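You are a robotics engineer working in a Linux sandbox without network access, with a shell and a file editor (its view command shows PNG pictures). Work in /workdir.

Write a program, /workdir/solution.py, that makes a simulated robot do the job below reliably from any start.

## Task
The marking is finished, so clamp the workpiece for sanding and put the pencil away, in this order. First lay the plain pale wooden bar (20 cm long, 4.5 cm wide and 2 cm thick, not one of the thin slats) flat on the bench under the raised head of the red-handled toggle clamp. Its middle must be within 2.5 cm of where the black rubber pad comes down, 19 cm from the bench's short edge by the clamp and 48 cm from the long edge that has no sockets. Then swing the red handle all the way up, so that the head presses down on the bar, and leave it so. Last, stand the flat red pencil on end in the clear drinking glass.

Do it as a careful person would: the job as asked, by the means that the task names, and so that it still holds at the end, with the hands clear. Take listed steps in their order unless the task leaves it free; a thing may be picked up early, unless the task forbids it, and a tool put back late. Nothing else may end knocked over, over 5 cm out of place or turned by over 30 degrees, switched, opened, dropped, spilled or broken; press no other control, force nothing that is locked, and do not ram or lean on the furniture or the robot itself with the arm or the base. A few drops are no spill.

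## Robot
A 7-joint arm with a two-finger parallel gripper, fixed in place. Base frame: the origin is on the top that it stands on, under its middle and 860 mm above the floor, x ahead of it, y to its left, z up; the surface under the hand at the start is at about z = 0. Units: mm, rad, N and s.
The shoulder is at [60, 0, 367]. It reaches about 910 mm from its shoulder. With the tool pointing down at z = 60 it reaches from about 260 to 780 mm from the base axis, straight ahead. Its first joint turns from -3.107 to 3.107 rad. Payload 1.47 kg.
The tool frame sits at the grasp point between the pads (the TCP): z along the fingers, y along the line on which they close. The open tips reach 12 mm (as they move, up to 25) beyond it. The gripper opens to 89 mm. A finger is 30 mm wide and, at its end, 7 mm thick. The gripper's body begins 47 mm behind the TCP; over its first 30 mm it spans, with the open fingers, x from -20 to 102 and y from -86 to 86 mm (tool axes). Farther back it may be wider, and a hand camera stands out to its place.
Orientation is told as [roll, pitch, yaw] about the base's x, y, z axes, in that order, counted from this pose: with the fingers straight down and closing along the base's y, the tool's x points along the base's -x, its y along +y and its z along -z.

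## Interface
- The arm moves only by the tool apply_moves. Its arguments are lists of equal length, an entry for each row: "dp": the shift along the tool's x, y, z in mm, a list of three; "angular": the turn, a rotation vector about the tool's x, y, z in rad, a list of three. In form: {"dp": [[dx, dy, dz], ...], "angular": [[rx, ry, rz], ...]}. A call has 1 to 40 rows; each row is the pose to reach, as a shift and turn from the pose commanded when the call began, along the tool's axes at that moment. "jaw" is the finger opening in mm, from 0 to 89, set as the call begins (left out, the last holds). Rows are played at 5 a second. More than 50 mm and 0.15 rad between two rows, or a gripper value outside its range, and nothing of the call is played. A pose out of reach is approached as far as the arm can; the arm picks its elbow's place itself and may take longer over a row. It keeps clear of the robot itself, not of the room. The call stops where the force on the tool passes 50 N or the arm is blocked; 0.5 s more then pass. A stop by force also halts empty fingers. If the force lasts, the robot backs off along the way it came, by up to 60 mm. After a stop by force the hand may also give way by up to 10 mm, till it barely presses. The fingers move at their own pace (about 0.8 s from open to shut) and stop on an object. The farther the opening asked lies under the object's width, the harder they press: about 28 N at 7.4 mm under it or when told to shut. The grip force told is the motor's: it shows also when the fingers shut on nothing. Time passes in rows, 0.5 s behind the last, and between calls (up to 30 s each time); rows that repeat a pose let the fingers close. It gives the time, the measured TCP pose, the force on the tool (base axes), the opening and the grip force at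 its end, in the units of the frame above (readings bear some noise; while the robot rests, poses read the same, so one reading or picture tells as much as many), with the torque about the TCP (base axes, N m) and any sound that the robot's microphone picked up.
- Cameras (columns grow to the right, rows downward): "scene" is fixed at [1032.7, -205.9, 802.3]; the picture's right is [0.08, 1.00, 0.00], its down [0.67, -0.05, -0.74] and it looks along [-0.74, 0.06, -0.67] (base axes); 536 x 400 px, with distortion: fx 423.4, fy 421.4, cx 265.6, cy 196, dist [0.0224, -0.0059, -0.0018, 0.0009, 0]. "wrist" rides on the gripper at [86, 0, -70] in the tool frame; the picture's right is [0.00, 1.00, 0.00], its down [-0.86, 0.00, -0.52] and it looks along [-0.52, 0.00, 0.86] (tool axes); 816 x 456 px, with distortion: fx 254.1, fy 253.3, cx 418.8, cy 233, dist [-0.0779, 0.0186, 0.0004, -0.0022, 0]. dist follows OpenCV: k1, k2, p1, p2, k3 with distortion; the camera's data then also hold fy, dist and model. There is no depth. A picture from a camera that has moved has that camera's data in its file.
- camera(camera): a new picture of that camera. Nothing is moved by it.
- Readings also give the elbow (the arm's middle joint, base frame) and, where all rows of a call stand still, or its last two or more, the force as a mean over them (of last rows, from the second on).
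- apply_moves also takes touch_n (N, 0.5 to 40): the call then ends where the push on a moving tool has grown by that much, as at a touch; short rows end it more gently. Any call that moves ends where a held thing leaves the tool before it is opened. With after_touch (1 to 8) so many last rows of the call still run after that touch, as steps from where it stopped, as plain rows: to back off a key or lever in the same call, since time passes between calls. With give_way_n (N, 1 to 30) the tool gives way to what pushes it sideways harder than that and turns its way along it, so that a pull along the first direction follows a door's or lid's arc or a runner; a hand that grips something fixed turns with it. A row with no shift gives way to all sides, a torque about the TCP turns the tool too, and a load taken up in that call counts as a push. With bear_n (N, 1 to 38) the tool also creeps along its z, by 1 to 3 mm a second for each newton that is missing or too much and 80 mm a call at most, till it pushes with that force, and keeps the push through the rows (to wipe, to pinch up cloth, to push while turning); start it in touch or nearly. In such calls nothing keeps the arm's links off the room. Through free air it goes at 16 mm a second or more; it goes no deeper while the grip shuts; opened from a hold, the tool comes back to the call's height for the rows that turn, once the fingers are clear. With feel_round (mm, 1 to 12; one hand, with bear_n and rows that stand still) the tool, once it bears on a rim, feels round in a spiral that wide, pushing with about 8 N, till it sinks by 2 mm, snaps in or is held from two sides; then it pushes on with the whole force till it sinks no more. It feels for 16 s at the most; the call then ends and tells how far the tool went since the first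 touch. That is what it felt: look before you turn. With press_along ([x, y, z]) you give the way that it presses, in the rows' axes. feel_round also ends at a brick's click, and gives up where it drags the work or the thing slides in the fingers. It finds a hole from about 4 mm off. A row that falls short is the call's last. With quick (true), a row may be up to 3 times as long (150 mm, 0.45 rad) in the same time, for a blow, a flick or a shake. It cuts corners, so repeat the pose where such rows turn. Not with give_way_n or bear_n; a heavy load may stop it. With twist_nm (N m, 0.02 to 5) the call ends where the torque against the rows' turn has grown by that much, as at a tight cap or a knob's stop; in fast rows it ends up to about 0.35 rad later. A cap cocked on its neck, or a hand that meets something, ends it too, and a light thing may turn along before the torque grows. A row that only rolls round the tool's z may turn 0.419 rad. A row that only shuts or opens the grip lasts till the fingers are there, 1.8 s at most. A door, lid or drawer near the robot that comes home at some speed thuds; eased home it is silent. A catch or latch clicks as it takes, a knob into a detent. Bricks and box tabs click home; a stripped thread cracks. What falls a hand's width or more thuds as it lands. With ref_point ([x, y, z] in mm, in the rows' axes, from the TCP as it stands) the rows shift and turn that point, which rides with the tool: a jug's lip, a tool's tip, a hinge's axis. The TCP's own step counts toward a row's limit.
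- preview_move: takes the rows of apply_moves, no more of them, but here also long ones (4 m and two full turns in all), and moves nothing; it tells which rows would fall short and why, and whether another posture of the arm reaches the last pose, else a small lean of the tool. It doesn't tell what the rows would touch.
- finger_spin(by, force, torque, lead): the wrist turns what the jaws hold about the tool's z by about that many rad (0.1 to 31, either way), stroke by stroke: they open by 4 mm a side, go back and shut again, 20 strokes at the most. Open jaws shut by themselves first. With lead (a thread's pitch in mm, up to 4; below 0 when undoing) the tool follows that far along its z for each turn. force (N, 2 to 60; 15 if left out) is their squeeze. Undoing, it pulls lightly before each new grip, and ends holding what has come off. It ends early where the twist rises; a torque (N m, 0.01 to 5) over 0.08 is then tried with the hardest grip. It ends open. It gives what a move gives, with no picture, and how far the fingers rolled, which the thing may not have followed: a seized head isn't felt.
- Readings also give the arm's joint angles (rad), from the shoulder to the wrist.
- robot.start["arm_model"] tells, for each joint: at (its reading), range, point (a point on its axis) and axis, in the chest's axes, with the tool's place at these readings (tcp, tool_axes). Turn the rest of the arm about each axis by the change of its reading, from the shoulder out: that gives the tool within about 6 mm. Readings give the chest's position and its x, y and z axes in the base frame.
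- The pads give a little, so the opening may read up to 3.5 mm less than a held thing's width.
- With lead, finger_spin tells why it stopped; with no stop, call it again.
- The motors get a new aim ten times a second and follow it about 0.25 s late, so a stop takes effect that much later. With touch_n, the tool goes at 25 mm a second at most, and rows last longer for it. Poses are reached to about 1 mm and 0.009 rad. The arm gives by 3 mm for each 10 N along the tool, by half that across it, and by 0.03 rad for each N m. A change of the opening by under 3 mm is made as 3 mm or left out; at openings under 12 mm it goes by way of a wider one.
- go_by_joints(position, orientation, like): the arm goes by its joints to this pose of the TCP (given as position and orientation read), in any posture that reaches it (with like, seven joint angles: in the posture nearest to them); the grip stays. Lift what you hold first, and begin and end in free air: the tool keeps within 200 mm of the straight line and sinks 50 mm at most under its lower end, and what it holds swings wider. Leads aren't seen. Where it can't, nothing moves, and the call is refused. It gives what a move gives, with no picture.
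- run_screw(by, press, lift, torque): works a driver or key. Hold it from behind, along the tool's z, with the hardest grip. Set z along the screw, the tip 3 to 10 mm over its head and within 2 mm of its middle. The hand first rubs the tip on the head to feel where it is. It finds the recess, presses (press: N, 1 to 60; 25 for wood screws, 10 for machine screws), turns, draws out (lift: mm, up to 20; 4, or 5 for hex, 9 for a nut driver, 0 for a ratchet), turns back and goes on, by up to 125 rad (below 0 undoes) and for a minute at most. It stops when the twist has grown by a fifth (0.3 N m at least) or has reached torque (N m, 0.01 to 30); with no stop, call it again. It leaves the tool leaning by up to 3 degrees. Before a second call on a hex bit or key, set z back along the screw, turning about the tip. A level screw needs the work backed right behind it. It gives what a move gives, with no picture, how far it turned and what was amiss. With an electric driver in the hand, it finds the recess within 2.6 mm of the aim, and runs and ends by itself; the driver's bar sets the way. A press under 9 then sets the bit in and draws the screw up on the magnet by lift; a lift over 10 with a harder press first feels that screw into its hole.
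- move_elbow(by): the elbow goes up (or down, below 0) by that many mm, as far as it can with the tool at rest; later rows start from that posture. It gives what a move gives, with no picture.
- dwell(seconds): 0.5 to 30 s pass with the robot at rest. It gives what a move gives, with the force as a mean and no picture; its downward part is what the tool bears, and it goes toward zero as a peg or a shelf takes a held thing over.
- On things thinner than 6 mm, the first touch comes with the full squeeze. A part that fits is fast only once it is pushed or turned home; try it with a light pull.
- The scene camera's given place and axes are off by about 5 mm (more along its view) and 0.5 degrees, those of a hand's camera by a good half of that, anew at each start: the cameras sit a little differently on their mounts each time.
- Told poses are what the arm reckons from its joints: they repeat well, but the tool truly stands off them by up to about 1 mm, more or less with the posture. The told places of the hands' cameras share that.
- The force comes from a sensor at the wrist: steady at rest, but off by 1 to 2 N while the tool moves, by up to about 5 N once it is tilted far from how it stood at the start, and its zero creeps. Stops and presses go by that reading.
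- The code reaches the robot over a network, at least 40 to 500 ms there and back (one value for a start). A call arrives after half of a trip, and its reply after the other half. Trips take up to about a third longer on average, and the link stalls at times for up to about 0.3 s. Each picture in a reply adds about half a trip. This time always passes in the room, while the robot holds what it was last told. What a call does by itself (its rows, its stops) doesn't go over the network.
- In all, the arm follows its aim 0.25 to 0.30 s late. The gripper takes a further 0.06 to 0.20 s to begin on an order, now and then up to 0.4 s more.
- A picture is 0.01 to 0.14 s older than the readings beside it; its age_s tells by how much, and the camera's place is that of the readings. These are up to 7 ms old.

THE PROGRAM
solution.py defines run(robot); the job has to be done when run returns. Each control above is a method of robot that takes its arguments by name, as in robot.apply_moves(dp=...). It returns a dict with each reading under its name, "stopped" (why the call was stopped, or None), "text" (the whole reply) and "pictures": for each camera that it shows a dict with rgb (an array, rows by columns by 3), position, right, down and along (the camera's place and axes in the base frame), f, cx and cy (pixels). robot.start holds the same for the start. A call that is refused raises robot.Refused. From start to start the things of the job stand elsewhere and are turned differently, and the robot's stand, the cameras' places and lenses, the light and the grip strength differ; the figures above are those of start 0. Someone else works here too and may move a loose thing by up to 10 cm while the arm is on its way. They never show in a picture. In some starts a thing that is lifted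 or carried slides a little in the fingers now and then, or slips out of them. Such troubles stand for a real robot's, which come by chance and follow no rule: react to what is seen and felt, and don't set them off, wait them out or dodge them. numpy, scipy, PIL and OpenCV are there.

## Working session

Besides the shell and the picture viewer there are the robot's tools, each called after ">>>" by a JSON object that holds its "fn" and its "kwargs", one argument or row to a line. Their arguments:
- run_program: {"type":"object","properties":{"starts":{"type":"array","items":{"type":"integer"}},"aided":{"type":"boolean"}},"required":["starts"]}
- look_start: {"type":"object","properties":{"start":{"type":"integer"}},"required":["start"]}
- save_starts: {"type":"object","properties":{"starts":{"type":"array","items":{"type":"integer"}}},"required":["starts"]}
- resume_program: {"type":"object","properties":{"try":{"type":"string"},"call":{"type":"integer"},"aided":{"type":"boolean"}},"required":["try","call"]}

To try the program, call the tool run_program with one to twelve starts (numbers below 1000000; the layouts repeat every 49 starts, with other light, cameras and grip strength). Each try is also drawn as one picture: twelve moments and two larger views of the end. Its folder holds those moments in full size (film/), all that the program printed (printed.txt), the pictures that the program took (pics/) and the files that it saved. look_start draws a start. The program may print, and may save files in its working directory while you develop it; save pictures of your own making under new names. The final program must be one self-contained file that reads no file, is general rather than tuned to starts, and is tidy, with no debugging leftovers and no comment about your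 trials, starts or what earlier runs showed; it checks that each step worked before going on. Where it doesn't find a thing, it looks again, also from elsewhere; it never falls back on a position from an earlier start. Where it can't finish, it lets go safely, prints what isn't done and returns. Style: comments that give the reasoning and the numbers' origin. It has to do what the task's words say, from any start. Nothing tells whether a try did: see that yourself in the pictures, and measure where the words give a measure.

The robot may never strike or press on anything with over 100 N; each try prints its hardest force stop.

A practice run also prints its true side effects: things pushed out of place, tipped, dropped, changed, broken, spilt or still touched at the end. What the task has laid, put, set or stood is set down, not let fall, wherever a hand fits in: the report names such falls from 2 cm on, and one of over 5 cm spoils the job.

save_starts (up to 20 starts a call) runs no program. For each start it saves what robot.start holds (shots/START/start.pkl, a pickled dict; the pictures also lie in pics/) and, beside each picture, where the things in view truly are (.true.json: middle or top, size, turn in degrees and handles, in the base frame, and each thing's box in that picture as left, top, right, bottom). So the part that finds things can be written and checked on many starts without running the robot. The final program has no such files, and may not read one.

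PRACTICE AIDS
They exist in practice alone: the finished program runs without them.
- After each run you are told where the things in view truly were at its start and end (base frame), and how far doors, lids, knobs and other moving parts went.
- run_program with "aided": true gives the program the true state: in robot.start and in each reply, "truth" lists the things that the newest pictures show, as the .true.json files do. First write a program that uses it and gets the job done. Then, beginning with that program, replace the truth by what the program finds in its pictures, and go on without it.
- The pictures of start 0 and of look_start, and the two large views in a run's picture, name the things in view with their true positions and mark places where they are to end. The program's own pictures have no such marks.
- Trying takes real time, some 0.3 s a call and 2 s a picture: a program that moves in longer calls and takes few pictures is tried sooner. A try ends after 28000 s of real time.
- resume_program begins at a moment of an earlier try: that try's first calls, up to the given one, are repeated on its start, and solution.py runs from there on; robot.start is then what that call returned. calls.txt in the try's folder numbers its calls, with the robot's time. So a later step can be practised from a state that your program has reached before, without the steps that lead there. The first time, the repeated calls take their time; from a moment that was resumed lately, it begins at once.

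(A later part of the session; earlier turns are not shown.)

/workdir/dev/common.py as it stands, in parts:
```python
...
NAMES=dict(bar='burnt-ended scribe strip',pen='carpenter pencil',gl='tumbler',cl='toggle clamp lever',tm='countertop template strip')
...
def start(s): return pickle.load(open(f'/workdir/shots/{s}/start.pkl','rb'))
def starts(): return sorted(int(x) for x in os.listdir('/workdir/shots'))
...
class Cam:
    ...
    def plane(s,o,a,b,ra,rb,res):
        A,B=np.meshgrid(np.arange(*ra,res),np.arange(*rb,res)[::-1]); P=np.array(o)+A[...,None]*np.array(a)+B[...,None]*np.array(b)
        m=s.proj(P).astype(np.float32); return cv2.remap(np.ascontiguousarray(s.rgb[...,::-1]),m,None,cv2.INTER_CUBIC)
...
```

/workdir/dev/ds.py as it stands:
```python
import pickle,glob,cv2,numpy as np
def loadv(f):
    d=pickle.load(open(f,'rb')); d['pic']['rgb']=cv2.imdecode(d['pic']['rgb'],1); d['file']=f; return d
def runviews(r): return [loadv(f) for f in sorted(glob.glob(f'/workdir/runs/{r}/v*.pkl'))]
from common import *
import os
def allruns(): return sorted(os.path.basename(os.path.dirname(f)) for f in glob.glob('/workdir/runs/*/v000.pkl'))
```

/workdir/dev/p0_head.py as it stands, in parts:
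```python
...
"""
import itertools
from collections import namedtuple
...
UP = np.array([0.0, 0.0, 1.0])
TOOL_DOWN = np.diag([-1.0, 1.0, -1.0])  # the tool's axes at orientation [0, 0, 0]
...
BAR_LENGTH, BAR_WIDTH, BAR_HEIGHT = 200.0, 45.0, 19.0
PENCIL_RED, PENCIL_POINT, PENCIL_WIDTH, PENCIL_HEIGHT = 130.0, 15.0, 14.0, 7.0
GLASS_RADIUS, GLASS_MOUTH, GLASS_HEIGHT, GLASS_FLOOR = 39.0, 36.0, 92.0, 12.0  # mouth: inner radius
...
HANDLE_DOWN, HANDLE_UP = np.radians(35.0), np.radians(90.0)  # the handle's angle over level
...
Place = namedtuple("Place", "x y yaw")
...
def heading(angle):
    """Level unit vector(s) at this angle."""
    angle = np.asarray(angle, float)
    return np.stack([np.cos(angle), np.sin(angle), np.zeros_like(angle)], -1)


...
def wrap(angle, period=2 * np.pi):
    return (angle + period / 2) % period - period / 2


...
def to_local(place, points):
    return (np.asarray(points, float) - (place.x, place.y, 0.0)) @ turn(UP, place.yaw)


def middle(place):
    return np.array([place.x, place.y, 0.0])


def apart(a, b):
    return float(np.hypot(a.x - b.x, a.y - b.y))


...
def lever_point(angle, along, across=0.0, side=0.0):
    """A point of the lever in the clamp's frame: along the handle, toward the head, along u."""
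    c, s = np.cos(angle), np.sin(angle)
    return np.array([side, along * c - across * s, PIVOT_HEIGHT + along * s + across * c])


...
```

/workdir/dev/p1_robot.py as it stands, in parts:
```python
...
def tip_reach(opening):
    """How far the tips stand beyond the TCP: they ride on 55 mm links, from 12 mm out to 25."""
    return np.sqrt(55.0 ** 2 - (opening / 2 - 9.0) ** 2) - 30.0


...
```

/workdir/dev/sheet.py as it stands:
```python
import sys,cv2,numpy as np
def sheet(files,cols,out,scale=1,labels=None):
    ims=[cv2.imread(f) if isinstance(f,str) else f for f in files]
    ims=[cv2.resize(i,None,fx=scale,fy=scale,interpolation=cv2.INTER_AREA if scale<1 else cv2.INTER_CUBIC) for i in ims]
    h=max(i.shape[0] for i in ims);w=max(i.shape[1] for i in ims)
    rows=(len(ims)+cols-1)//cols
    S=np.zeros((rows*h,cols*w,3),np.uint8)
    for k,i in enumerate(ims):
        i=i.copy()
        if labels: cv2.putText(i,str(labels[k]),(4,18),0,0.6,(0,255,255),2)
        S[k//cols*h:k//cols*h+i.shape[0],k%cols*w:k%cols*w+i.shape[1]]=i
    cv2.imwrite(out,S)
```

View /workdir/dev/a.png

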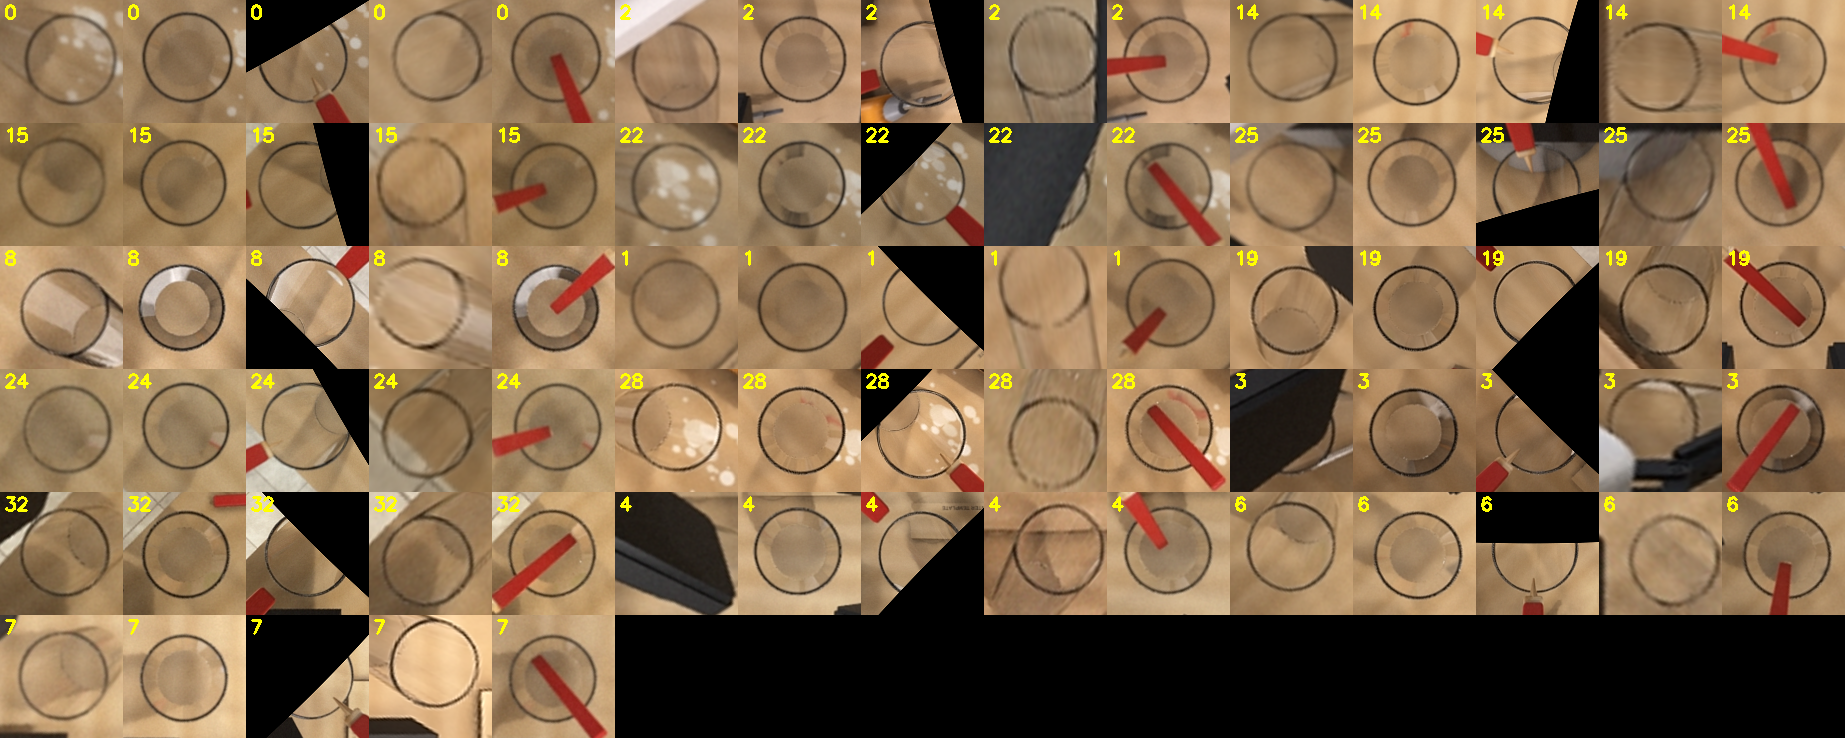

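```bash
cd /workdir/dev; python -c "
from common import *
import collections
print(collections.Counter((c,str(start(s)['pictures'][c].get('model')),start(s)['pictures'][c]['rgb'].shape,tuple(sorted(start(s)['pictures'][c]))) for s in starts() for c in ('scene','wrist')))
for c in ('scene','wrist'): print(np.array([[start(s)['pictures'][c]['f'],*start(s)['pictures'][c]['dist'][:2]] for s in starts()]).T.round(2)[:,:14])
"
cat > p2_see.py <<'E'
# -------------------------------------------------------------------------------------- seeing
#
# Each thing is a set of probes at known 3-D points. A place is scored by reading the picture at
# these points and comparing neighbours, so neither exposure nor colour cast enters.

class View:
    """A picture without lens distortion, as maps that are NaN where the bench can't be seen."""

    def __init__(self, picture, hand=None):
        """hand: for the wrist camera, the tool's pose and the fingers' opening."""
        rgb = np.asarray(picture["rgb"], np.float32)
        lens = np.array([[picture["f"], 0, picture["cx"]],
                         [0, picture.get("fy", picture["f"]), picture["cy"]], [0, 0, 1]])
        margin = 40  # px by which the straightened picture may outgrow the bent one
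        ideal = lens + [[0, 0, margin], [0, 0, margin], [0, 0, 0]]
        size = (rgb.shape[1] + 2 * margin, rgb.shape[0] + 2 * margin)
        bend = cv2.initUndistortRectifyMap(lens, np.array(picture.get("dist", np.zeros(5)), float),
                                           None, ideal, size, cv2.CV_32FC1)
        # The 10 grey levels keep the grain in black parts from counting as colour.
        logs = np.log(cv2.GaussianBlur(rgb, (0, 0), 0.6) + 10)
        red, green, blue = (cv2.remap(logs[..., i].copy(), *bend, cv2.INTER_LINEAR, borderValue=np.nan)
                            for i in range(3))
        self.position = np.array(picture["position"], float)
        axes = Rotation.from_matrix([picture["right"], picture["down"], picture["along"]]).as_matrix()
        self.matrix = ideal @ np.c_[axes, -axes @ self.position]
        self.hand = hand
        if hand:
            green[self.hand_outline(size) > 0] = np.nan
        # Wood gets darker from red to green to blue in even steps; red paint drops at once.
        self.maps = {"light": (red + green + blue) / 3, "red": red - 2 * green + blue,
                     "grey": blue - red + 0 * green}

    def pixels(self, points):
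        seen = np.asarray(points) @ self.matrix[:, :3].T + self.matrix[:, 3]
        return seen[..., :2] / np.maximum(seen[..., 2:], 1.0)

    def hand_outline(self, size):
        """The pixels that the fingers and the palm cover, a little generously."""
        (position, axes), opening = self.hand
        tip, inner = tip_reach(opening), opening / 2 - 1
        parts = [[(-25, 25), (-45, 45), (-110, -46)]]
        for side in (-1, 1):
            parts += [[(-17, 17), (side * inner, side * (inner + 10)), (tip - 40, tip + 1)],
                      [(-17, 17), (side * inner, side * (inner + 18)), (tip - 45, tip - 14)],
                      [(-20, 20), (side * (inner - 2), side * (inner + 28)), (tip - 60, tip - 33)],
                      [(-20, 20), (side * 10, side * (inner + 45)), (tip - 90, tip - 55)]]
        mask = np.zeros(size[::-1], np.uint8)
        for spans in parts:
            corners = self.pixels(position + np.array(list(itertools.product(*spans))) @ axes.T)
            cv2.fillConvexPoly(mask, cv2.convexHull(corners.round().astype(np.int32)), 1)
        return mask

    def read(self, name, places, probes):
        """A map's values for probes (..., 3) of a thing at each of the places (n, 3): (n, ...)."""
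        x, y, z = probes.reshape(-1, 3).T
        ex, ey, ez, shift = self.matrix.T[:, :, None]
        # Picture coordinates are linear in x, y, cos(yaw) and sin(yaw) till they are divided by depth.
        weights = np.stack([ex + 0 * x, ey + 0 * x, ex * x + ey * y, ey * x - ex * y, ez * z + shift], 1)
        terms = np.c_[places[:, :2], np.cos(places[:, 2]), np.sin(places[:, 2]), np.ones(len(places))]
        column, row, depth = terms.astype(np.float32) @ weights.astype(np.float32)
        depth = np.maximum(depth, 1.0)
        values = cv2.remap(self.maps[name], column / depth, row / depth, cv2.INTER_LINEAR, borderValue=np.nan)
        return values.reshape(len(places), *probes.shape[:-1])
E
cat > lib.py <<'E'
exec(''.join(open('/workdir/dev/'+f).read() for f in('p0_head.py','p1_robot.py','p2_see.py')))
from ds import *
from sheet import sheet
def mkview(v):
    r=v['reading']
    pose=(np.array(r['position'],float),Rotation.from_euler('xyz',r['orientation']).as_matrix()@TOOL_DOWN)
    return View(v['pic'],(pose,r['gripper_width']) if v['camera']=='wrist' else None)
def tplace(v,k):
    t=v['truth'].get(NAMES[k])
    if not t: return None
    if k=='cl': return Place(t['pivot'][0],t['pivot'][1],np.arctan2(t['axis'][1],t['axis'][0]))
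    return Place(t['centre'][0],t['centre'][1],np.radians(t['yaw']))
E
python -c "
from lib import *
V=runviews('007_start8'); ims=[]
for i in (2,7,10,13,16,22):
    v=V[i]; w=mkview(v); m=w.hand_outline(w.maps['light'].shape[::-1]); l=View(v['pic']).maps['light']
    im=cv2.cvtColor(np.clip(np.nan_to_num((l-2.6)*85),0,255).astype(np.uint8),cv2.COLOR_GRAY2BGR)
    cv2.drawContours(im,cv2.findContours(m,cv2.RETR_LIST,cv2.CHAIN_APPROX_NONE)[0],-1,(0,0,255),1); ims.append(im[250:,150:750])
sheet(ims,3,'a.png',1)
"
```

```text
Counter({('scene', 'radial', (400, 536, 3), ('age_s', 'along', 'cx', 'cy', 'dist', 'down', 'f', 'fy', 'model', 'position', 'rgb', 'right')): 36, ('wrist', 'radial', (456, 816, 3), ('age_s', 'along', 'cx', 'cy', 'dist', 'down', 'f', 'fy', 'model', 'position', 'rgb', 'right')): 36})
[[ 4.234e+02  5.033e+02  4.614e+02  3.946e+02  4.663e+02  3.982e+02
   5.447e+02  5.327e+02  3.514e+02  4.342e+02  5.447e+02  4.066e+02
   4.657e+02  3.972e+02]
 [ 2.000e-02  2.000e-02  2.000e-02  2.000e-02  2.000e-02  2.000e-02
   2.000e-02  2.000e-02  2.000e-02  2.000e-02  2.000e-02  2.000e-02
   2.000e-02  2.000e-02]
 [-1.000e-02 -1.000e-02 -1.000e-02 -1.000e-02 -1.000e-02 -1.000e-02
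  -1.000e-02 -1.000e-02 -1.000e-02 -1.000e-02 -1.000e-02 -1.000e-02
  -1.000e-02 -1.000e-02]]
[[ 2.541e+02  2.541e+02  2.541e+02  2.541e+02  2.541e+02  2.541e+02
   2.541e+02  2.541e+02  2.541e+02  2.541e+02  2.541e+02  2.541e+02
   2.541e+02  2.541e+02]
 [-8.000e-02 -8.000e-02 -8.000e-02 -8.000e-02 -8.000e-02 -8.000e-02
  -8.000e-02 -8.000e-02 -8.000e-02 -8.000e-02 -8.000e-02 -8.000e-02
  -8.000e-02 -8.000e-02]
 [ 2.000e-02  2.000e-02  2.000e-02  2.000e-02  2.000e-02  2.000e-02
   2.000e-02  2.000e-02  2.000e-02  2.000e-02  2.000e-02  2.000e-02
   2.000e-02  2.000e-02]]
```

View /workdir/dev/a.png

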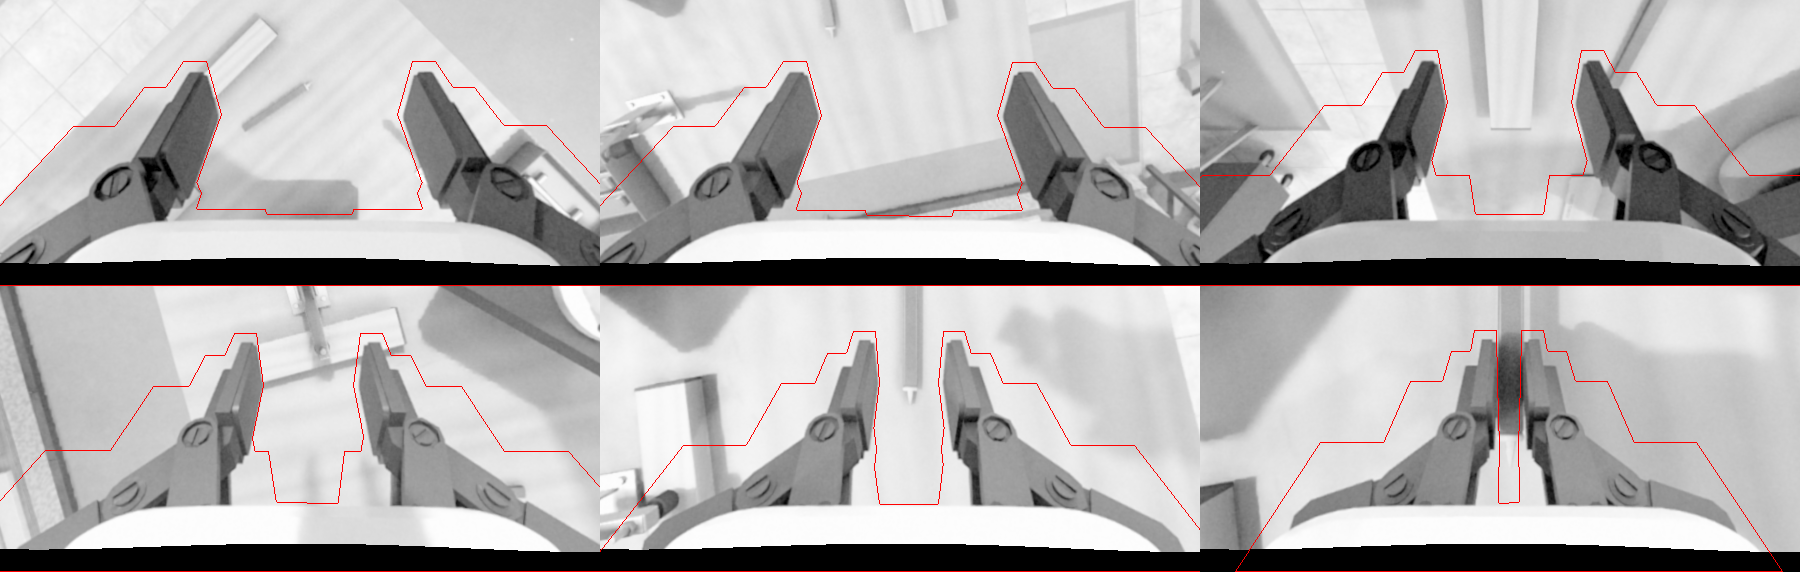

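```bash
cd /workdir/dev; python - <<'E'
s=open('p2_see.py').read()
a=s.index('        parts = [[(-25'); b=s.index('        mask = np.zeros')
s=s[:a]+'''        parts = [[(-25, 25), (-50, 50), (-110, -46)]]
        for side in (-1, 1):
            parts += [[(-17, 17), (side * inner, side * (inner + thick)), (tip - far, tip - near)]
                      for thick, near, far in ((10, -1, 20), (14, 20, 44), (21, 44, 60), (34, 58, 85))]
'''+s[b:]
s+='''

def agreement(contrast, usual):
    """How well probe pairs show a contrast: toward 1 from the usual size on, 0 for none or hidden.

    Also gives the share of them that is seen. Both are taken over the last axis."""
    seen = np.isfinite(contrast)
    return np.tanh(np.where(seen, contrast, 0) / usual).mean(-1), seen.mean(-1)


def outline_probes(length, width, height, reach):
    """Probes just inside and just outside a rectangle: (inside or outside, edge, station, 3)."""
    stations = np.linspace(-0.42, 0.42, 6)
    probes = np.zeros((2, 4, len(stations), 3))
    probes[..., 2] = height
    for i, out in enumerate((-reach, reach)):
        for edge, side in enumerate((-1, 1)):
            probes[i, edge, :, 0], probes[i, edge, :, 1] = stations * length, side * (width / 2 + out)
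            probes[i, edge + 2, :, 0], probes[i, edge + 2, :, 1] = side * (length / 2 + out), stations * 0.8 * width
    return probes


def outline_score(view, name, places, probes, usual):
    """All four edges have to show: the weakest counts half. That rules out the shorter slats."""
    inside, outside = np.moveaxis(view.read(name, places, probes), 1, 0)
    edges, seen = agreement(inside - outside, usual)
    # What is hidden of an edge counts as so-so.
    return (edges.mean(1) + (edges + 0.5 * (1 - seen)).min(1)) / 2


def bar_score(view, places, reach):
    """The bar's top is lighter than the shade that lies all round it."""
    return outline_score(view, "light", places, outline_probes(BAR_LENGTH, BAR_WIDTH, BAR_HEIGHT, reach), 0.12)


def pencil_score(view, places, reach):
    """The pencil's sides are as red as its top, so its outline is that at half its height."""
    probes = outline_probes(PENCIL_RED, PENCIL_WIDTH, PENCIL_HEIGHT / 2, reach)
    return outline_score(view, "red", places, probes, 0.3)


def glass_score(view, places, reach):
    """Clear glass shows little but its rim, which is a thin dark ring."""
    radii = GLASS_RADIUS - 1 + np.array([-reach - 2, 0, reach + 2])
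    probes = radii[:, None, None] * heading(np.arange(24) * np.pi / 12) + GLASS_HEIGHT * UP
    inside, rim, outside = np.moveaxis(view.read("light", places, probes), 1, 0)
    return agreement(np.minimum(inside, outside) - rim, 0.12)[0]


def clamp_score(view, places, reach, angle=HANDLE_DOWN):
    """The clamp has a grey steel foot, a red handle and a black pad."""
    inside, outside = np.moveaxis(view.read("grey", places, outline_probes(50, 70, 3, reach)), 1, 0)
    foot = agreement((inside - outside).reshape(len(places), -1), 0.2)[0]
    probes = np.array([[[lever_point(angle, along, 0, side * out) for along in (62, 78, 94, 110)] for side in (-1, 1)]
                       for out in (9 - reach, 9 + reach)])
    inside, outside = np.moveaxis(view.read("red", places, probes), 1, 0)
    sides = agreement(inside - outside, 0.3)[0]
    handle = (sides.max(1) + sides.mean(1)) / 2
    return (foot + handle) / 2


Kind = namedtuple("Kind", "score step yaws least")
KINDS = {"bar": Kind(bar_score, 6.0, np.radians(np.arange(0, 180, 4)), 0.6),
         "pencil": Kind(pencil_score, 6.0, np.radians(np.arange(0, 180, 5)), 0.6),
         "glass": Kind(glass_score, 2.0, [0.0], 0.5),
         "clamp": Kind(clamp_score, 6.0, np.radians(np.arange(0, 360, 6)), 0.6)}


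def spots_round(centre, radius, step):
    offsets = np.stack(np.meshgrid(*[np.arange(-radius, radius, step)] * 2), -1).reshape(-1, 2)
    return offsets[np.hypot(*offsets.T) < radius] + centre[:2]


def climb(score, start, steps):
    """From start up to the nearest top of score, on ever finer grids."""
    best = np.array(start, float)
    grid = np.array(list(itertools.product((0, -1, 1, -2, 2), repeat=len(best)))) * steps
    for shrink in (1, 1, 0.5, 0.25, 0.125):
        scores = score(best + shrink * grid)
        best = best + shrink * grid[scores.argmax()]
    return float(scores.max()), best


def sightings(name, view, spots):
    """The likeliest places of a thing round these spots (x, y), with their scores, best first."""
    kind = KINDS[name]
    column, row = view.pixels(np.c_[spots, np.zeros(len(spots))]).T
    rows, columns = view.maps["light"].shape
    spots = spots[(column > 0) & (column < columns) & (row > -60) & (row < rows)]
    places = np.c_[np.repeat(spots, len(kind.yaws), 0), np.tile(kind.yaws, len(spots))]
    scores = [kind.score(view, places[i:i + 8000], kind.step) for i in range(0, len(places), 8000)]
    scores, found = np.concatenate(scores + [[]]), []
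    while len(found) < 5 and (scores > 0).any():
        rough = places[scores.argmax()]
        scores[np.hypot(*(places - rough)[:, :2].T) < 15] = 0
        for reach in (4.0, 2.0):
            score, rough = climb(lambda some: kind.score(view, some, reach), rough, reach * np.array([0.6, 0.6, 0.006]))
        found.append((score, Place(*rough)))
    return sorted(found, reverse=True)
'''
open('p2_see.py','w').write(s)
E
cat > t_see.py <<'E'
import sys,time
from lib import *
name=sys.argv[1]; k=dict(bar='bar',pencil='pen',glass='gl',clamp='cl')[name]
want=dict(bar=('lay_bar/locate/look_down','lay_bar/pick','inspect_clamp/look_down'),pencil=('take_pencil/locate','take_pencil/pick'),glass=('take_pencil/locate','stand_pencil/look','inspect_glass','check_glass'),clamp=('find_things/look_down',))[name]
rows=[]
for r in allruns():
    V=runviews(r); last=None
    for i,v in enumerate(V):
        st=v['stack']; w=[x for x in want if x in st]
        if not w: continue
        if 'take_pencil/locate' in st:
            first='take_pencil/locate' not in V[i-1]['stack']
            if first!=(name=='glass'): continue
        p=tplace(v,k)
        if p is None: continue
        view=mkview(v); t=time.time(); f=sightings(name,view,spots_round(np.array(p)+(17,-23,0),130,KINDS[name].step)); t=time.time()-t
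        good=[x for x in f if apart(x[1],p)<(12 if v['camera']=='wrist' else 25)]; bad=[x for x in f if apart(x[1],p)>25]
        e=to_local(p,middle(good[0][1]))[:2] if good else (np.nan,np.nan)
        rows.append((w[0]+v['camera'][0],r,i,good[0][0] if good else 0,bad[0][0] if bad else 0,*e,np.degrees(wrap(good[0][1].yaw-p.yaw,np.pi)) if good and name!='glass' else np.nan,t))
pickle.dump(rows,open(f'/tmp/see_{name}.pkl','wb'))
for w in sorted({x[0] for x in rows}):
    R=[x for x in rows if x[0]==w]; A=np.array([x[3:] for x in R],float)
    print(w,len(R),'true',np.percentile(A[:,0],[0,10,50]).round(2),'false',np.percentile(A[:,1],[50,90,100]).round(2),'rms',np.sqrt(np.nanmean(A[:,2:5]**2,0)).round(1),'max',np.nanmax(np.abs(A[:,2:5]),0).round(1),'t',A[:,5].mean().round(2))
    print('   worst',[(x[1][2:],x[2],round(x[3],2),round(x[4],2)) for x in sorted(R,key=lambda x:x[3]-x[4])[:5]])
E
export OMP_NUM_THREADS=1; (python t_see.py bar; python t_see.py clamp) > /tmp/o1 2>&1 & (python t_see.py pencil; python t_see.py glass) > /tmp/o2 2>&1; wait; cat /tmp/o1 /tmp/o2 | grep -v -i warn
```

```text
inspect_clamp/look_downw 49 true [0.21 0.56 0.88] false [0.44 0.51 0.54] rms [2.6 2.2 0.5] max [6.8 6.8 2.2] t 0.05
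   worst [('8_start19', 12, 0.21, 0.41), ('7_start14', 12, 0.52, 0.54), ('6_start2', 28, 0.46, 0.4), ('8_start7', 13, 0.58, 0.48), ('6_start2', 29, 0.6, 0.45)]
lay_bar/locate/look_downw 41 true [0.26 0.64 0.92] false [0.35 0.53 0.54] rms [2.6 2.3 0.7] max [5.8 5.1 2.3] t 0.06
   worst [('6_start2', 18, 0.37, 0.5), ('8_start19', 7, 0.26, 0.34), ('7_start15', 12, 0.56, 0.38), ('7_start15', 7, 0.54, 0.32), ('6_start2', 13, 0.71, 0.42)]
lay_bar/pickw 78 true [-0.04  0.    0.71] false [0.49 0.57 0.58] rms [3.8 2.2 1.2] max [8.1 5.6 7.4] t 0.06
   worst [('6_start2', 21, -0.04, 0.54), ('6_start2', 22, -0.03, 0.55), ('1_start18', 31, 0, 0.54), ('1_start18', 36, 0, 0.52), ('1_start18', 16, 0, 0.52)]
find_things/look_downw 40 true [0.   0.79 0.89] false [0.63 0.65 0.65] rms [2.1 2.4 0.4] max [4.5 5.  0.9] t 0.08
   worst [('1_start18', 5, 0, 0.47), ('2_start18', 6, 0, 0.47), ('2_start18', 5, 0, 0.47), ('1_start18', 6, 0, 0.47), ('8_start1', 5, 0.88, 0.65)]
take_pencil/locatew 37 true [0.   0.   0.47] false [0.33 0.41 0.43] rms [6.7 1.9 2. ] max [10.8  4.2  3.6] t 0.05
   worst [('8_start1', 19, 0, 0.39), ('7_start1', 28, 0, 0.28), ('7_start1', 26, 0, 0.28), ('7_start1', 30, 0, 0.28), ('7_start1', 22, 0, 0.28)]
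take_pencil/pickw 48 true [0.38 0.45 0.48] false [0.41 0.41 0.48] rms [7.9 1.9 1.8] max [11.4  5.2  3.3] t 0.05
   worst [('8_start1', 16, 0.38, 0.41), ('8_start3', 22, 0.48, 0.48), ('1_start18', 47, 0.41, 0.41), ('8_start24', 17, 0.46, 0.42), ('8_start7', 16, 0.44, 0.4)]
  print(w,len(R),'true',np.percentile(A[:,0],[0,10,50]).round(2),'false',np.percentile(A[:,1],[50,90,100]).round(2),'rms',np.sqrt(np.nanmean(A[:,2:5]**2,0)).round(1),'max',np.nanmax(np.abs(A[:,2:5]),0).round(1),'t',A[:,5].mean().round(2))
  print(w,len(R),'true',np.percentile(A[:,0],[0,10,50]).round(2),'false',np.percentile(A[:,1],[50,90,100]).round(2),'rms',np.sqrt(np.nanmean(A[:,2:5]**2,0)).round(1),'max',np.nanmax(np.abs(A[:,2:5]),0).round(1),'t',A[:,5].mean().round(2))
check_glasss 41 true [0.   0.13 0.55] false [0.06 0.16 0.17] rms [7.6 6.2 nan] max [18.  13.9  nan] t 0.02
   worst [('6_start2', 11, 0, 0.14), ('6_start2', 14, 0, 0.11), ('6_start2', 19, 0, 0.05), ('6_start2', 8, 0.09, 0.04), ('7_start22', 8, 0.14, 0.02)]
check_glassw 41 true [0. 0. 0.] false [0.   0.11 0.14] rms [3.9 2.6 nan] max [7.4 4.8 nan] t 0.01
   worst [('6_start2', 25, 0, 0.13), ('8_start32', 14, 0, 0.09), ('8_start7', 9, 0, 0.08), ('7_start15', 14, 0, 0.08), ('6_start0', 9, 0, 0)]
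inspect_glassw 36 true [0.   0.24 0.76] false [0.11 0.18 0.24] rms [2.4 2.3 nan] max [6.2 5.7 nan] t 0.02
   worst [('8_start7', 20, 0, 0.15), ('7_start25', 20, 0, 0.1), ('8_start4', 20, 0.25, 0.19), ('6_start0', 20, 0.25, 0.18), ('7_start8', 29, 0.3, 0.2)]
stand_pencil/lookw 18 true [0.   0.   0.24] false [0.11 0.2  0.21] rms [2.5 3.1 nan] max [3.9 6.8 nan] t 0.01
   worst [('8_start4', 19, 0, 0.21), ('2_start18', 25, 0, 0.2), ('1_start18', 49, 0, 0.19), ('8_start1', 23, 0, 0.12), ('8_start7', 19, 0, 0.11)]
take_pencil/locatew 25 true [0.96 0.98 1.  ] false [0.11 0.17 0.22] rms [1.4 2.2 nan] max [3.8 4.1 nan] t 0.02
   worst [('8_start1', 18, 1.0, 0.22), ('7_start1', 18, 1.0, 0.19), ('6_start2', 30, 1.0, 0.18), ('7_start8', 23, 0.96, 0.12), ('7_start1', 14, 1.0, 0.15)]
```

```bash
cd /workdir/dev; python -c "
from lib import *
ims=[];lab=[]
def crop(v,k,z,ra,rb,res):
    p=tplace(v,k); return Cam(v['pic']).plane([p.x,p.y,z],heading(p.yaw),heading(p.yaw+np.pi/2),ra,rb,res)
for r,i in [('008_start24',16),('008_start24',17),('008_start7',16),('008_start3',22),('007_start8',17),('008_start4',17)]:
    v=runviews(r)[i]; ims.append(grid(crop(v,'pen',7,(-100,100),(-20,20),.33),(-100,100),(-20,20),.33,10))
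sheet(ims,3,'a.png',1)
ims=[]
rows=pickle.load(open('/tmp/see_bar.pkl','rb'))
for x in sorted([x for x in rows if x[1][:3]!='011'],key=lambda x:x[3]-x[4])[:30]:
    v=loadv(f'/workdir/runs/{x[1]}/v{x[2]:03d}.pkl'); ims.append(crop(v,'bar',19,(-150,150),(-60,60),1)); lab.append(f'{x[1][9:]}:{x[2]} {x[0][8:12]} {x[3]:.2f} {x[4]:.2f}')
sheet(ims,6,'b.png',1,lab)
"
```

```text
(no output)
```

View /workdir/dev/a.png

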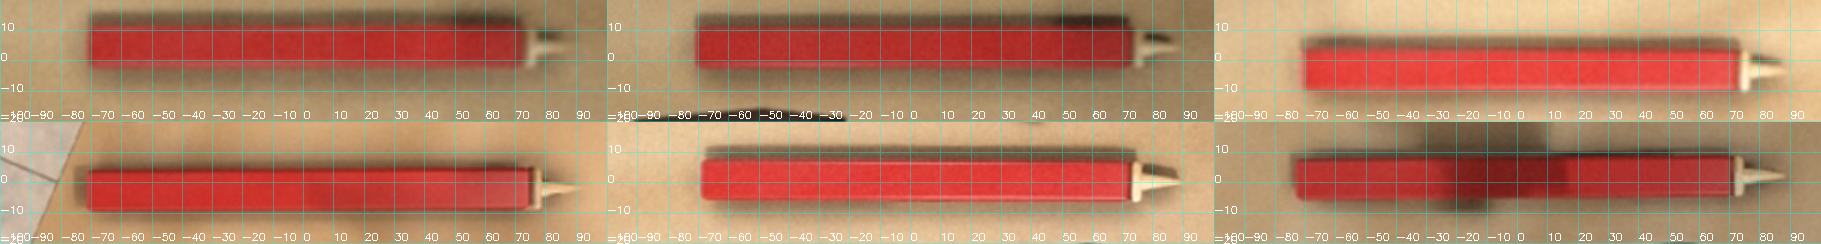

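View /workdir/dev/b.png

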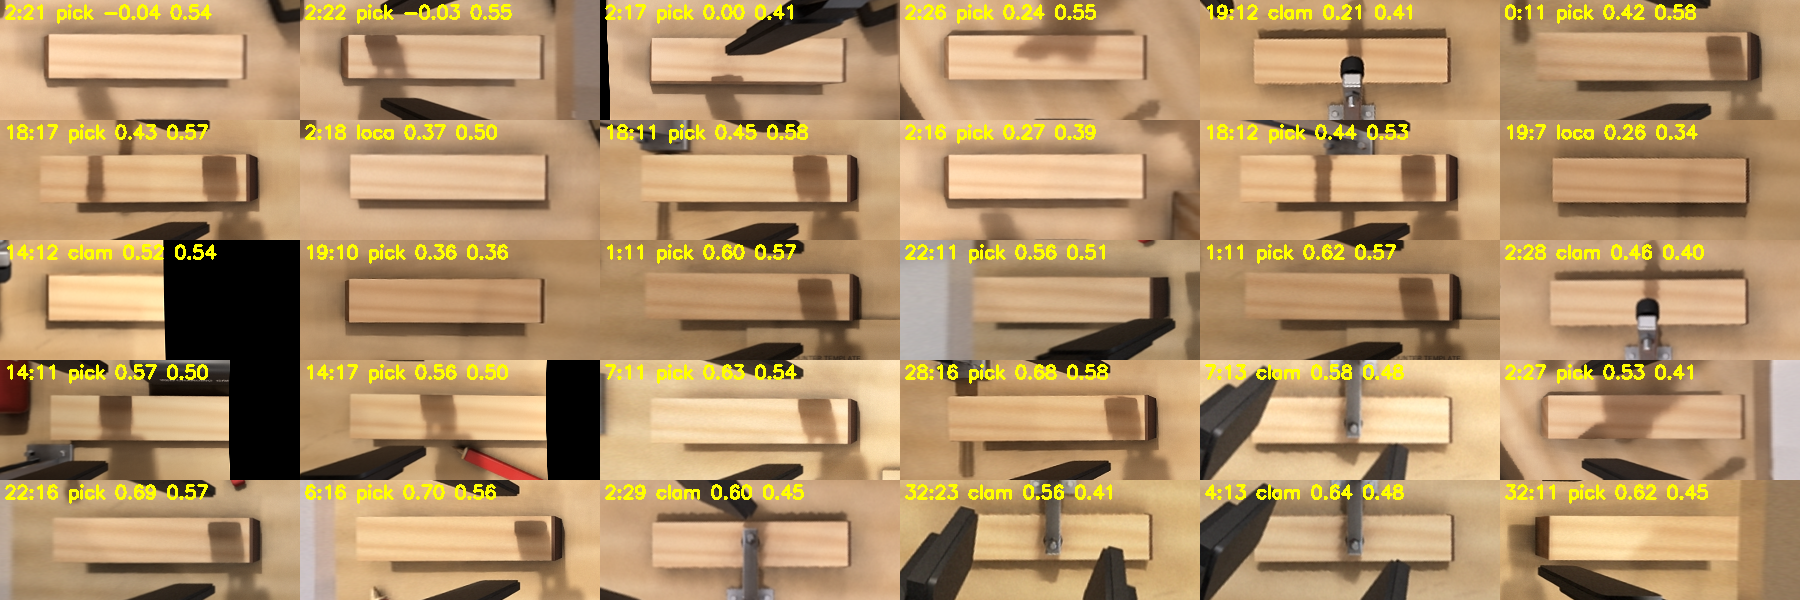

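```bash
cd /workdir/dev; sed -i 's/PENCIL_HEIGHT = 130.0,/PENCIL_HEIGHT = 145.0,/' p0_head.py; cat > t_prof.py <<'E'
from lib import *
D=np.arange(-8,8.1,1); P={}
for r in allruns():
    if r[:3]=='011': continue
    for i,v in enumerate(runviews(r)):
        if not any(x in v['stack'] for x in ('lay_bar/locate/look_down','lay_bar/pick','inspect_clamp/look_down')): continue
        p=tplace(v,'bar'); w=mkview(v)
        def sc(pl):
            pr=outline_probes(200,45,19,1.5); a,b=np.moveaxis(w.read('light',pl,pr),1,0); e=w.read('light',pl,outline_probes(200,45,19,0.3))[:,1]
            return agreement(a-np.minimum(b,e),.4)[0].mean(1)
        s,q=climb(sc,np.array(p),np.array([1.5,1.5,.008]))
        cam=to_local(Place(*q),w.position)
        prof=np.array([[np.nanmean(w.read(c,q[None],outline_probes(200,45,19,d))[0,1],-1) for d in D] for c in ('light','red','grey')])
        prof-=prof[:,D<=-4].mean(1,keepdims=True)
        for e,n in enumerate(('side','side','plain','burnt')):
            far=(cam[0]*(-1 if e==2 else 1)<40) if e>1 else False
            P.setdefault(n+(' far' if far else ''),[]).append(prof[:,:,e])
np.set_printoptions(linewidth=200,suppress=True)
for n,A in P.items():
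    A=np.array(A); print(n,len(A))
    for c,cn in enumerate(('light','red','grey')):
        for pc in ((10,50,90) if c==0 else (10,90)): print('  ',cn,pc,(np.nanpercentile(A[:,c,5:15],pc,axis=0)*100).round().astype(int))
E
python t_prof.py 2>&1 | grep -v -i -E "warn|prof"
```

```text
side 290
   light 10 [ -1  -5 -19 -46 -75 -91 -97 -97 -94 -90]
   light 50 [  0  -1  -8 -23 -42 -55 -54 -53 -51 -49]
   light 90 [  1   1  -1 -11 -24 -31 -32 -30 -29 -27]
   red 10 [ 0  0  0 -1 -2 -2 -2 -2 -2 -2]
   red 90 [1 1 2 2 2 2 2 3 3 3]
   grey 10 [ -1   0  -2  -9 -16 -19 -18 -15 -15 -15]
   grey 90 [ 1  2  1  0 -4 -5 -4 -3 -3 -3]
plain far 122
   light 10 [-15 -21 -28 -33 -36 -35 -35 -34 -34 -34]
   light 50 [ -3  -5  -9 -15 -21 -26 -27 -26 -26 -25]
   light 90 [ 0  0 -2 -4 -6 -8 -9 -9 -8 -9]
   red 10 [-1 -1 -2 -2 -2 -3 -3 -3 -3 -3]
   red 90 [1 1 1 1 1 1 1 1 1 1]
   grey 10 [-3 -4 -6 -7 -6 -7 -7 -6 -6 -7]
   grey 90 [1 1 0 0 0 1 1 1 1 1]
burnt far 103
   light 10 [ -4 -17 -46 -67 -70 -69 -58 -46 -35 -30]
   light 50 [  0  -4 -13 -33 -54 -55 -46 -30 -23 -20]
   light 90 [  1   0  -2  -7 -20 -29 -18 -11  -9  -7]
   red 10 [ 0  0 -1 -1 -2 -2 -2 -2 -2 -3]
   red 90 [2 3 4 5 7 7 6 4 3 2]
   grey 10 [  0  -2 -12 -20 -19 -20 -16 -11  -8  -8]
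   grey 90 [ 3  3  2  1 -2 -4  0  1  2  2]
burnt 42
   light 10 [ -65  -76  -87 -122 -134 -140 -143 -139 -142 -149]
   light 50 [   0   -7  -39  -70  -83 -101 -118 -129 -136 -128]
   light 90 [   6    6    0  -18  -52  -75  -86 -107  -96  -82]
   red 10 [ 0  0  1  4  9 14 14  9  4  2]
   red 90 [10 15 17 18 20 20 22 23 24 23]
   grey 10 [-16 -15 -12 -18 -18 -18 -16 -20 -19 -17]
   grey 90 [ 3  3  2 -1 -4 -3 -3  0  3  3]
plain 23
   light 10 [ -63  -75  -92 -104 -104 -111  -99 -101 -103  -94]
   light 50 [  0  -4 -20 -52 -89 -84 -80 -68 -52 -50]
   light 90 [  0   1   1  -9 -36 -66 -47 -43 -36 -31]
   red 10 [ 0  0  0  0 -2 -1  0  0 -1 -2]
   red 90 [2 3 2 4 4 4 4 4 4 3]
   grey 10 [-27 -29 -36 -39 -37 -35 -33 -33 -30 -27]
   grey 90 [  0   1   1  -3 -15 -19  -5  -3  -1  -1]
```

```bash
cd /workdir/dev; python - <<'E'
s=open('p2_see.py').read()
a=s.index('def agreement(')
s=s[:a].rstrip('\n')+'''

    def at(self, name, points):
        return self.read(name, np.zeros((1, 3)), points)[0]


def agreement(contrast, usual, hidden=0.0):
    """How well probes show a contrast, over the last axis: 0 for none, near 1 from the usual on."""
    return np.where(np.isfinite(contrast), np.tanh(np.maximum(contrast, 0) / usual), hidden).mean(-1)


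def outline_probes(length, width, height, reaches):
    """Probes at these distances outside a rectangle: (distance, side or end, station, 3)."""
    stations = np.linspace(-0.44, 0.44, 6)
    probes = np.full((len(reaches), 4, len(stations), 3), float(height))
    for i, out in enumerate(reaches):
        for edge, side in enumerate((-1, 1)):
            probes[i, edge, :, 0], probes[i, edge, :, 1] = stations * length, side * (width / 2 + out)
            probes[i, edge + 2, :, 0], probes[i, edge + 2, :, 1] = side * (length / 2 + out), stations * 0.7 * width
    return probes


def outline_score(contrast, usual):
    """The worse side and the worse end count extra, which rules out the slats: they are shorter."""
    edges = agreement(contrast, usual, hidden=0.25)
    return 0.6 * edges.mean(1) + 0.25 * edges[:, :2].min(1) + 0.15 * edges[:, 2:].min(1)


def bar_score(view, places, reach):
    """The bar's top is lighter than the shade round it.

    At a far end the bar hides that shade, and the step is small, or only a thin dark line."""
    probes = outline_probes(BAR_LENGTH, BAR_WIDTH, BAR_HEIGHT, (-reach, reach / 3, reach))
    inside, edge, outside = np.moveaxis(view.read("light", places, probes), 1, 0)
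    return outline_score(inside - np.minimum(edge, outside), np.array([[0.25], [0.25], [0.12], [0.12]]))


def pencil_score(view, places, reach):
    """The pencil's sides are as red as its top, so its outline is that at half its height."""
    probes = outline_probes(PENCIL_RED, PENCIL_WIDTH, PENCIL_HEIGHT / 2, (-reach, reach))
    inside, outside = np.moveaxis(view.read("red", places, probes), 1, 0)
    return outline_score(inside - outside, 0.3)


def glass_score(view, places, reach):
    """Clear glass shows little but its rim, which is a thin dark ring."""
    radii = GLASS_RADIUS - 1 + np.array([-reach - 2, 0, reach + 2])
    probes = radii[:, None, None] * heading(np.arange(24) * np.pi / 12) + GLASS_HEIGHT * UP
    inside, rim, outside = np.moveaxis(view.read("light", places, probes), 1, 0)
    return agreement(np.minimum(inside, outside) - rim, 0.12)


def foot_score(view, places, reach):
    """The clamp's foot is a grey steel plate of 50 by 70 mm."""
    inside, outside = np.moveaxis(view.read("grey", places, outline_probes(50, 70, 3, (-reach, reach))), 1, 0)
    return agreement(inside - outside, 0.2).mean(1)


def handle_score(view, places, reach, angle):
    """The handle's red grip is 18 mm thick, and runs from 52 to 122 mm from the pivot."""
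    pairs = [[lever_point(angle, along, 0, side * (9 + out)) for out in (-reach, reach)]
             for side in (-1, 1) for along in (62, 78, 94, 110)]
    pairs += [[lever_point(angle, 122 + out, across) for out in (-reach, reach)] for across in (-4, 4)]
    red = view.read("red", places, np.array(pairs))
    return agreement(red[..., 0] - red[..., 1], 0.3)


def clamp_score(view, places, reach):
    """The open clamp: foot, handle, and the black pad of 20 mm on the raised head."""
    pad = lever_point(HANDLE_DOWN, -20, 80)
    probes = pad + np.array([10 - reach, 10 + reach])[:, None, None] * heading(np.linspace(-np.pi, 0, 5))
    inside, outside = np.moveaxis(view.read("light", places, probes), 1, 0)
    return (0.45 * foot_score(view, places, reach) + 0.35 * handle_score(view, places, reach, HANDLE_DOWN)
            + 0.2 * agreement(outside - inside, 0.5))


Kind = namedtuple("Kind", "score step yaws least")
KINDS = {"bar": Kind(bar_score, 6.0, np.radians(np.arange(0, 180, 4)), 0.6),
         "pencil": Kind(pencil_score, 6.0, np.radians(np.arange(0, 180, 5)), 0.6),
         "glass": Kind(glass_score, 2.0, [0.0], 0.5),
         "clamp": Kind(clamp_score, 6.0, np.radians(np.arange(0, 360, 6)), 0.6)}


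def spots_round(centre, radius, step):
    offsets = np.stack(np.meshgrid(*[np.arange(-radius, radius, step)] * 2), -1).reshape(-1, 2)
    return offsets[np.hypot(*offsets.T) < radius] + centre[:2]


def climb(score, start, reach):
    """From a place up to the nearest top of score(places, reach), on ever finer grids."""
    best = np.array(start, float)
    grid = np.array(list(itertools.product((0, -1, 1, -2, 2), repeat=3))) * (0.6, 0.6, 0.006) * reach
    for shrink in (1, 0.5, 0.25, 0.125):
        scores = score(best + shrink * grid, reach)
        best = best + shrink * grid[scores.argmax()]
    return float(scores.max()), Place(*best)


def sightings(name, view, spots):
    """The likeliest places of a thing round these spots (x, y), with their scores, best first."""
    kind = KINDS[name]
    score = functools.partial(kind.score, view)
    column, row = view.pixels(np.c_[spots, np.zeros(len(spots))]).T
    rows, columns = view.maps["light"].shape
    spots = spots[(column > 0) & (column < columns) & (row > -60) & (row < rows)]
    places = np.c_[np.repeat(spots, len(kind.yaws), 0), np.tile(kind.yaws, len(spots))]
    scores = np.concatenate([score(places[i:i + 8000], kind.step) for i in range(0, len(places), 8000)] + [[]])
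    found = []
    while len(found) < 6 and (scores > 0).any():
        rough = places[scores.argmax()]
        scores[np.hypot(*(places - rough)[:, :2].T) < 20] = 0
        _, place = climb(score, rough, 4.0)
        # Long edges fit anywhere along them, and faint ends don't show on the rough grid.
        line = place + np.arange(-50, 51)[:, None] * heading(place.yaw)
        found.append(climb(score, line[score(line, 2.5).argmax()], 2.0))
    return sorted(found, reverse=True)


def handle_angle(view, clamp):
    angles = np.radians(np.arange(30, 96))
    scores = [handle_score(view, np.array([clamp]), 4.0, angle)[0] for angle in angles]
    return max(scores), angles[np.argmax(scores)]


def pencil_in_hand(view, end, direction):
    (position, axes), _ = view.hand
    camera = (view.position - position) @ axes
    stations = end - np.arange(25, 90, 4)[:, None] * direction
    across = np.arange(-16, 16.1, 0.25)
    red = view.at("red", position + (stations[:, None] + across[:, None] * (0, 1, 0)) @ axes.T)
    slope = np.nan_to_num(cv2.GaussianBlur(np.gradient(red, axis=1), (0, 0), 2, sigmaY=0.01))
    left, right = across[slope.argmax(1)], across[slope.argmin(1)]
    return stations, camera, right - left, (left + right) / 2
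'''
open('p2_see.py','w').write(s)
E
sed -i 's/^import itertools/import functools\nimport itertools/' p0_head.py; sed -i "s/^for r in allruns():/for r in [r for r in allruns() if r[:3] not in('011','012')]:/" t_see.py
export OMP_NUM_THREADS=1; (python t_see.py bar; python t_see.py clamp) > /tmp/o1 2>&1 & (python t_see.py pencil) > /tmp/o2 2>&1; wait; cat /tmp/o1 /tmp/o2 | grep -v -i -E "warn|print"
```

```text
inspect_clamp/look_downw 44 true [0.   0.64 0.87] false [0.51 0.58 0.6 ] rms [2.6 2.1 0.3] max [7.2 5.6 1.2] t 0.07
   worst [('7_start14', 12, 0, 0.58), ('8_start32', 23, 0.65, 0.58), ('8_start3', 18, 0.65, 0.58), ('7_start8', 13, 0.64, 0.57), ('7_start15', 18, 0.64, 0.56)]
lay_bar/locate/look_downw 32 true [0.68 0.82 0.93] false [0.44 0.49 0.56] rms [2.6 2.2 0.3] max [5.8 4.2 0.8] t 0.07
   worst [('6_start2', 18, 0.76, 0.48), ('8_start19', 7, 0.68, 0.39), ('7_start14', 7, 0.93, 0.56), ('6_start2', 7, 0.88, 0.5), ('6_start2', 13, 0.87, 0.48)]
lay_bar/pickw 60 true [0.   0.66 0.84] false [0.47 0.56 0.6 ] rms [4.1 2.  0.4] max [11.8  4.2  1.2] t 0.07
   worst [('6_start0', 11, 0, 0.6), ('6_start2', 17, 0, 0.47), ('6_start2', 21, 0.66, 0.54), ('8_start7', 11, 0.7, 0.53), ('7_start14', 11, 0.67, 0.49)]
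find_things/look_downw 36 true [0.81 0.82 0.86] false [0.43 0.48 0.52] rms [2.  2.2 0.3] max [4.3 5.8 0.6] t 0.09
   worst [('6_start2', 6, 0.81, 0.49), ('8_start24', 6, 0.85, 0.51), ('6_start2', 5, 0.82, 0.48), ('8_start6', 6, 0.88, 0.52), ('7_start15', 5, 0.82, 0.44)]
take_pencil/locatew 35 true [0.   0.   0.98] false [0.39 0.46 0.54] rms [2.5 1.8 0.7] max [4.9 4.1 1.7] t 0.05
   worst [('7_start1', 28, 0, 0.27), ('7_start1', 26, 0, 0.27), ('7_start1', 22, 0, 0.27), ('7_start1', 20, 0, 0.27), ('7_start1', 24, 0, 0.27)]
take_pencil/pickw 44 true [0.69 0.9  0.99] false [0.38 0.45 0.51] rms [2.2 2.  0.5] max [6.1 5.2 1.6] t 0.05
   worst [('7_start1', 17, 0.69, 0.48), ('6_start0', 17, 0.74, 0.4), ('8_start1', 21, 0.82, 0.45), ('8_start1', 17, 0.89, 0.43), ('6_start0', 16, 0.86, 0.39)]
```

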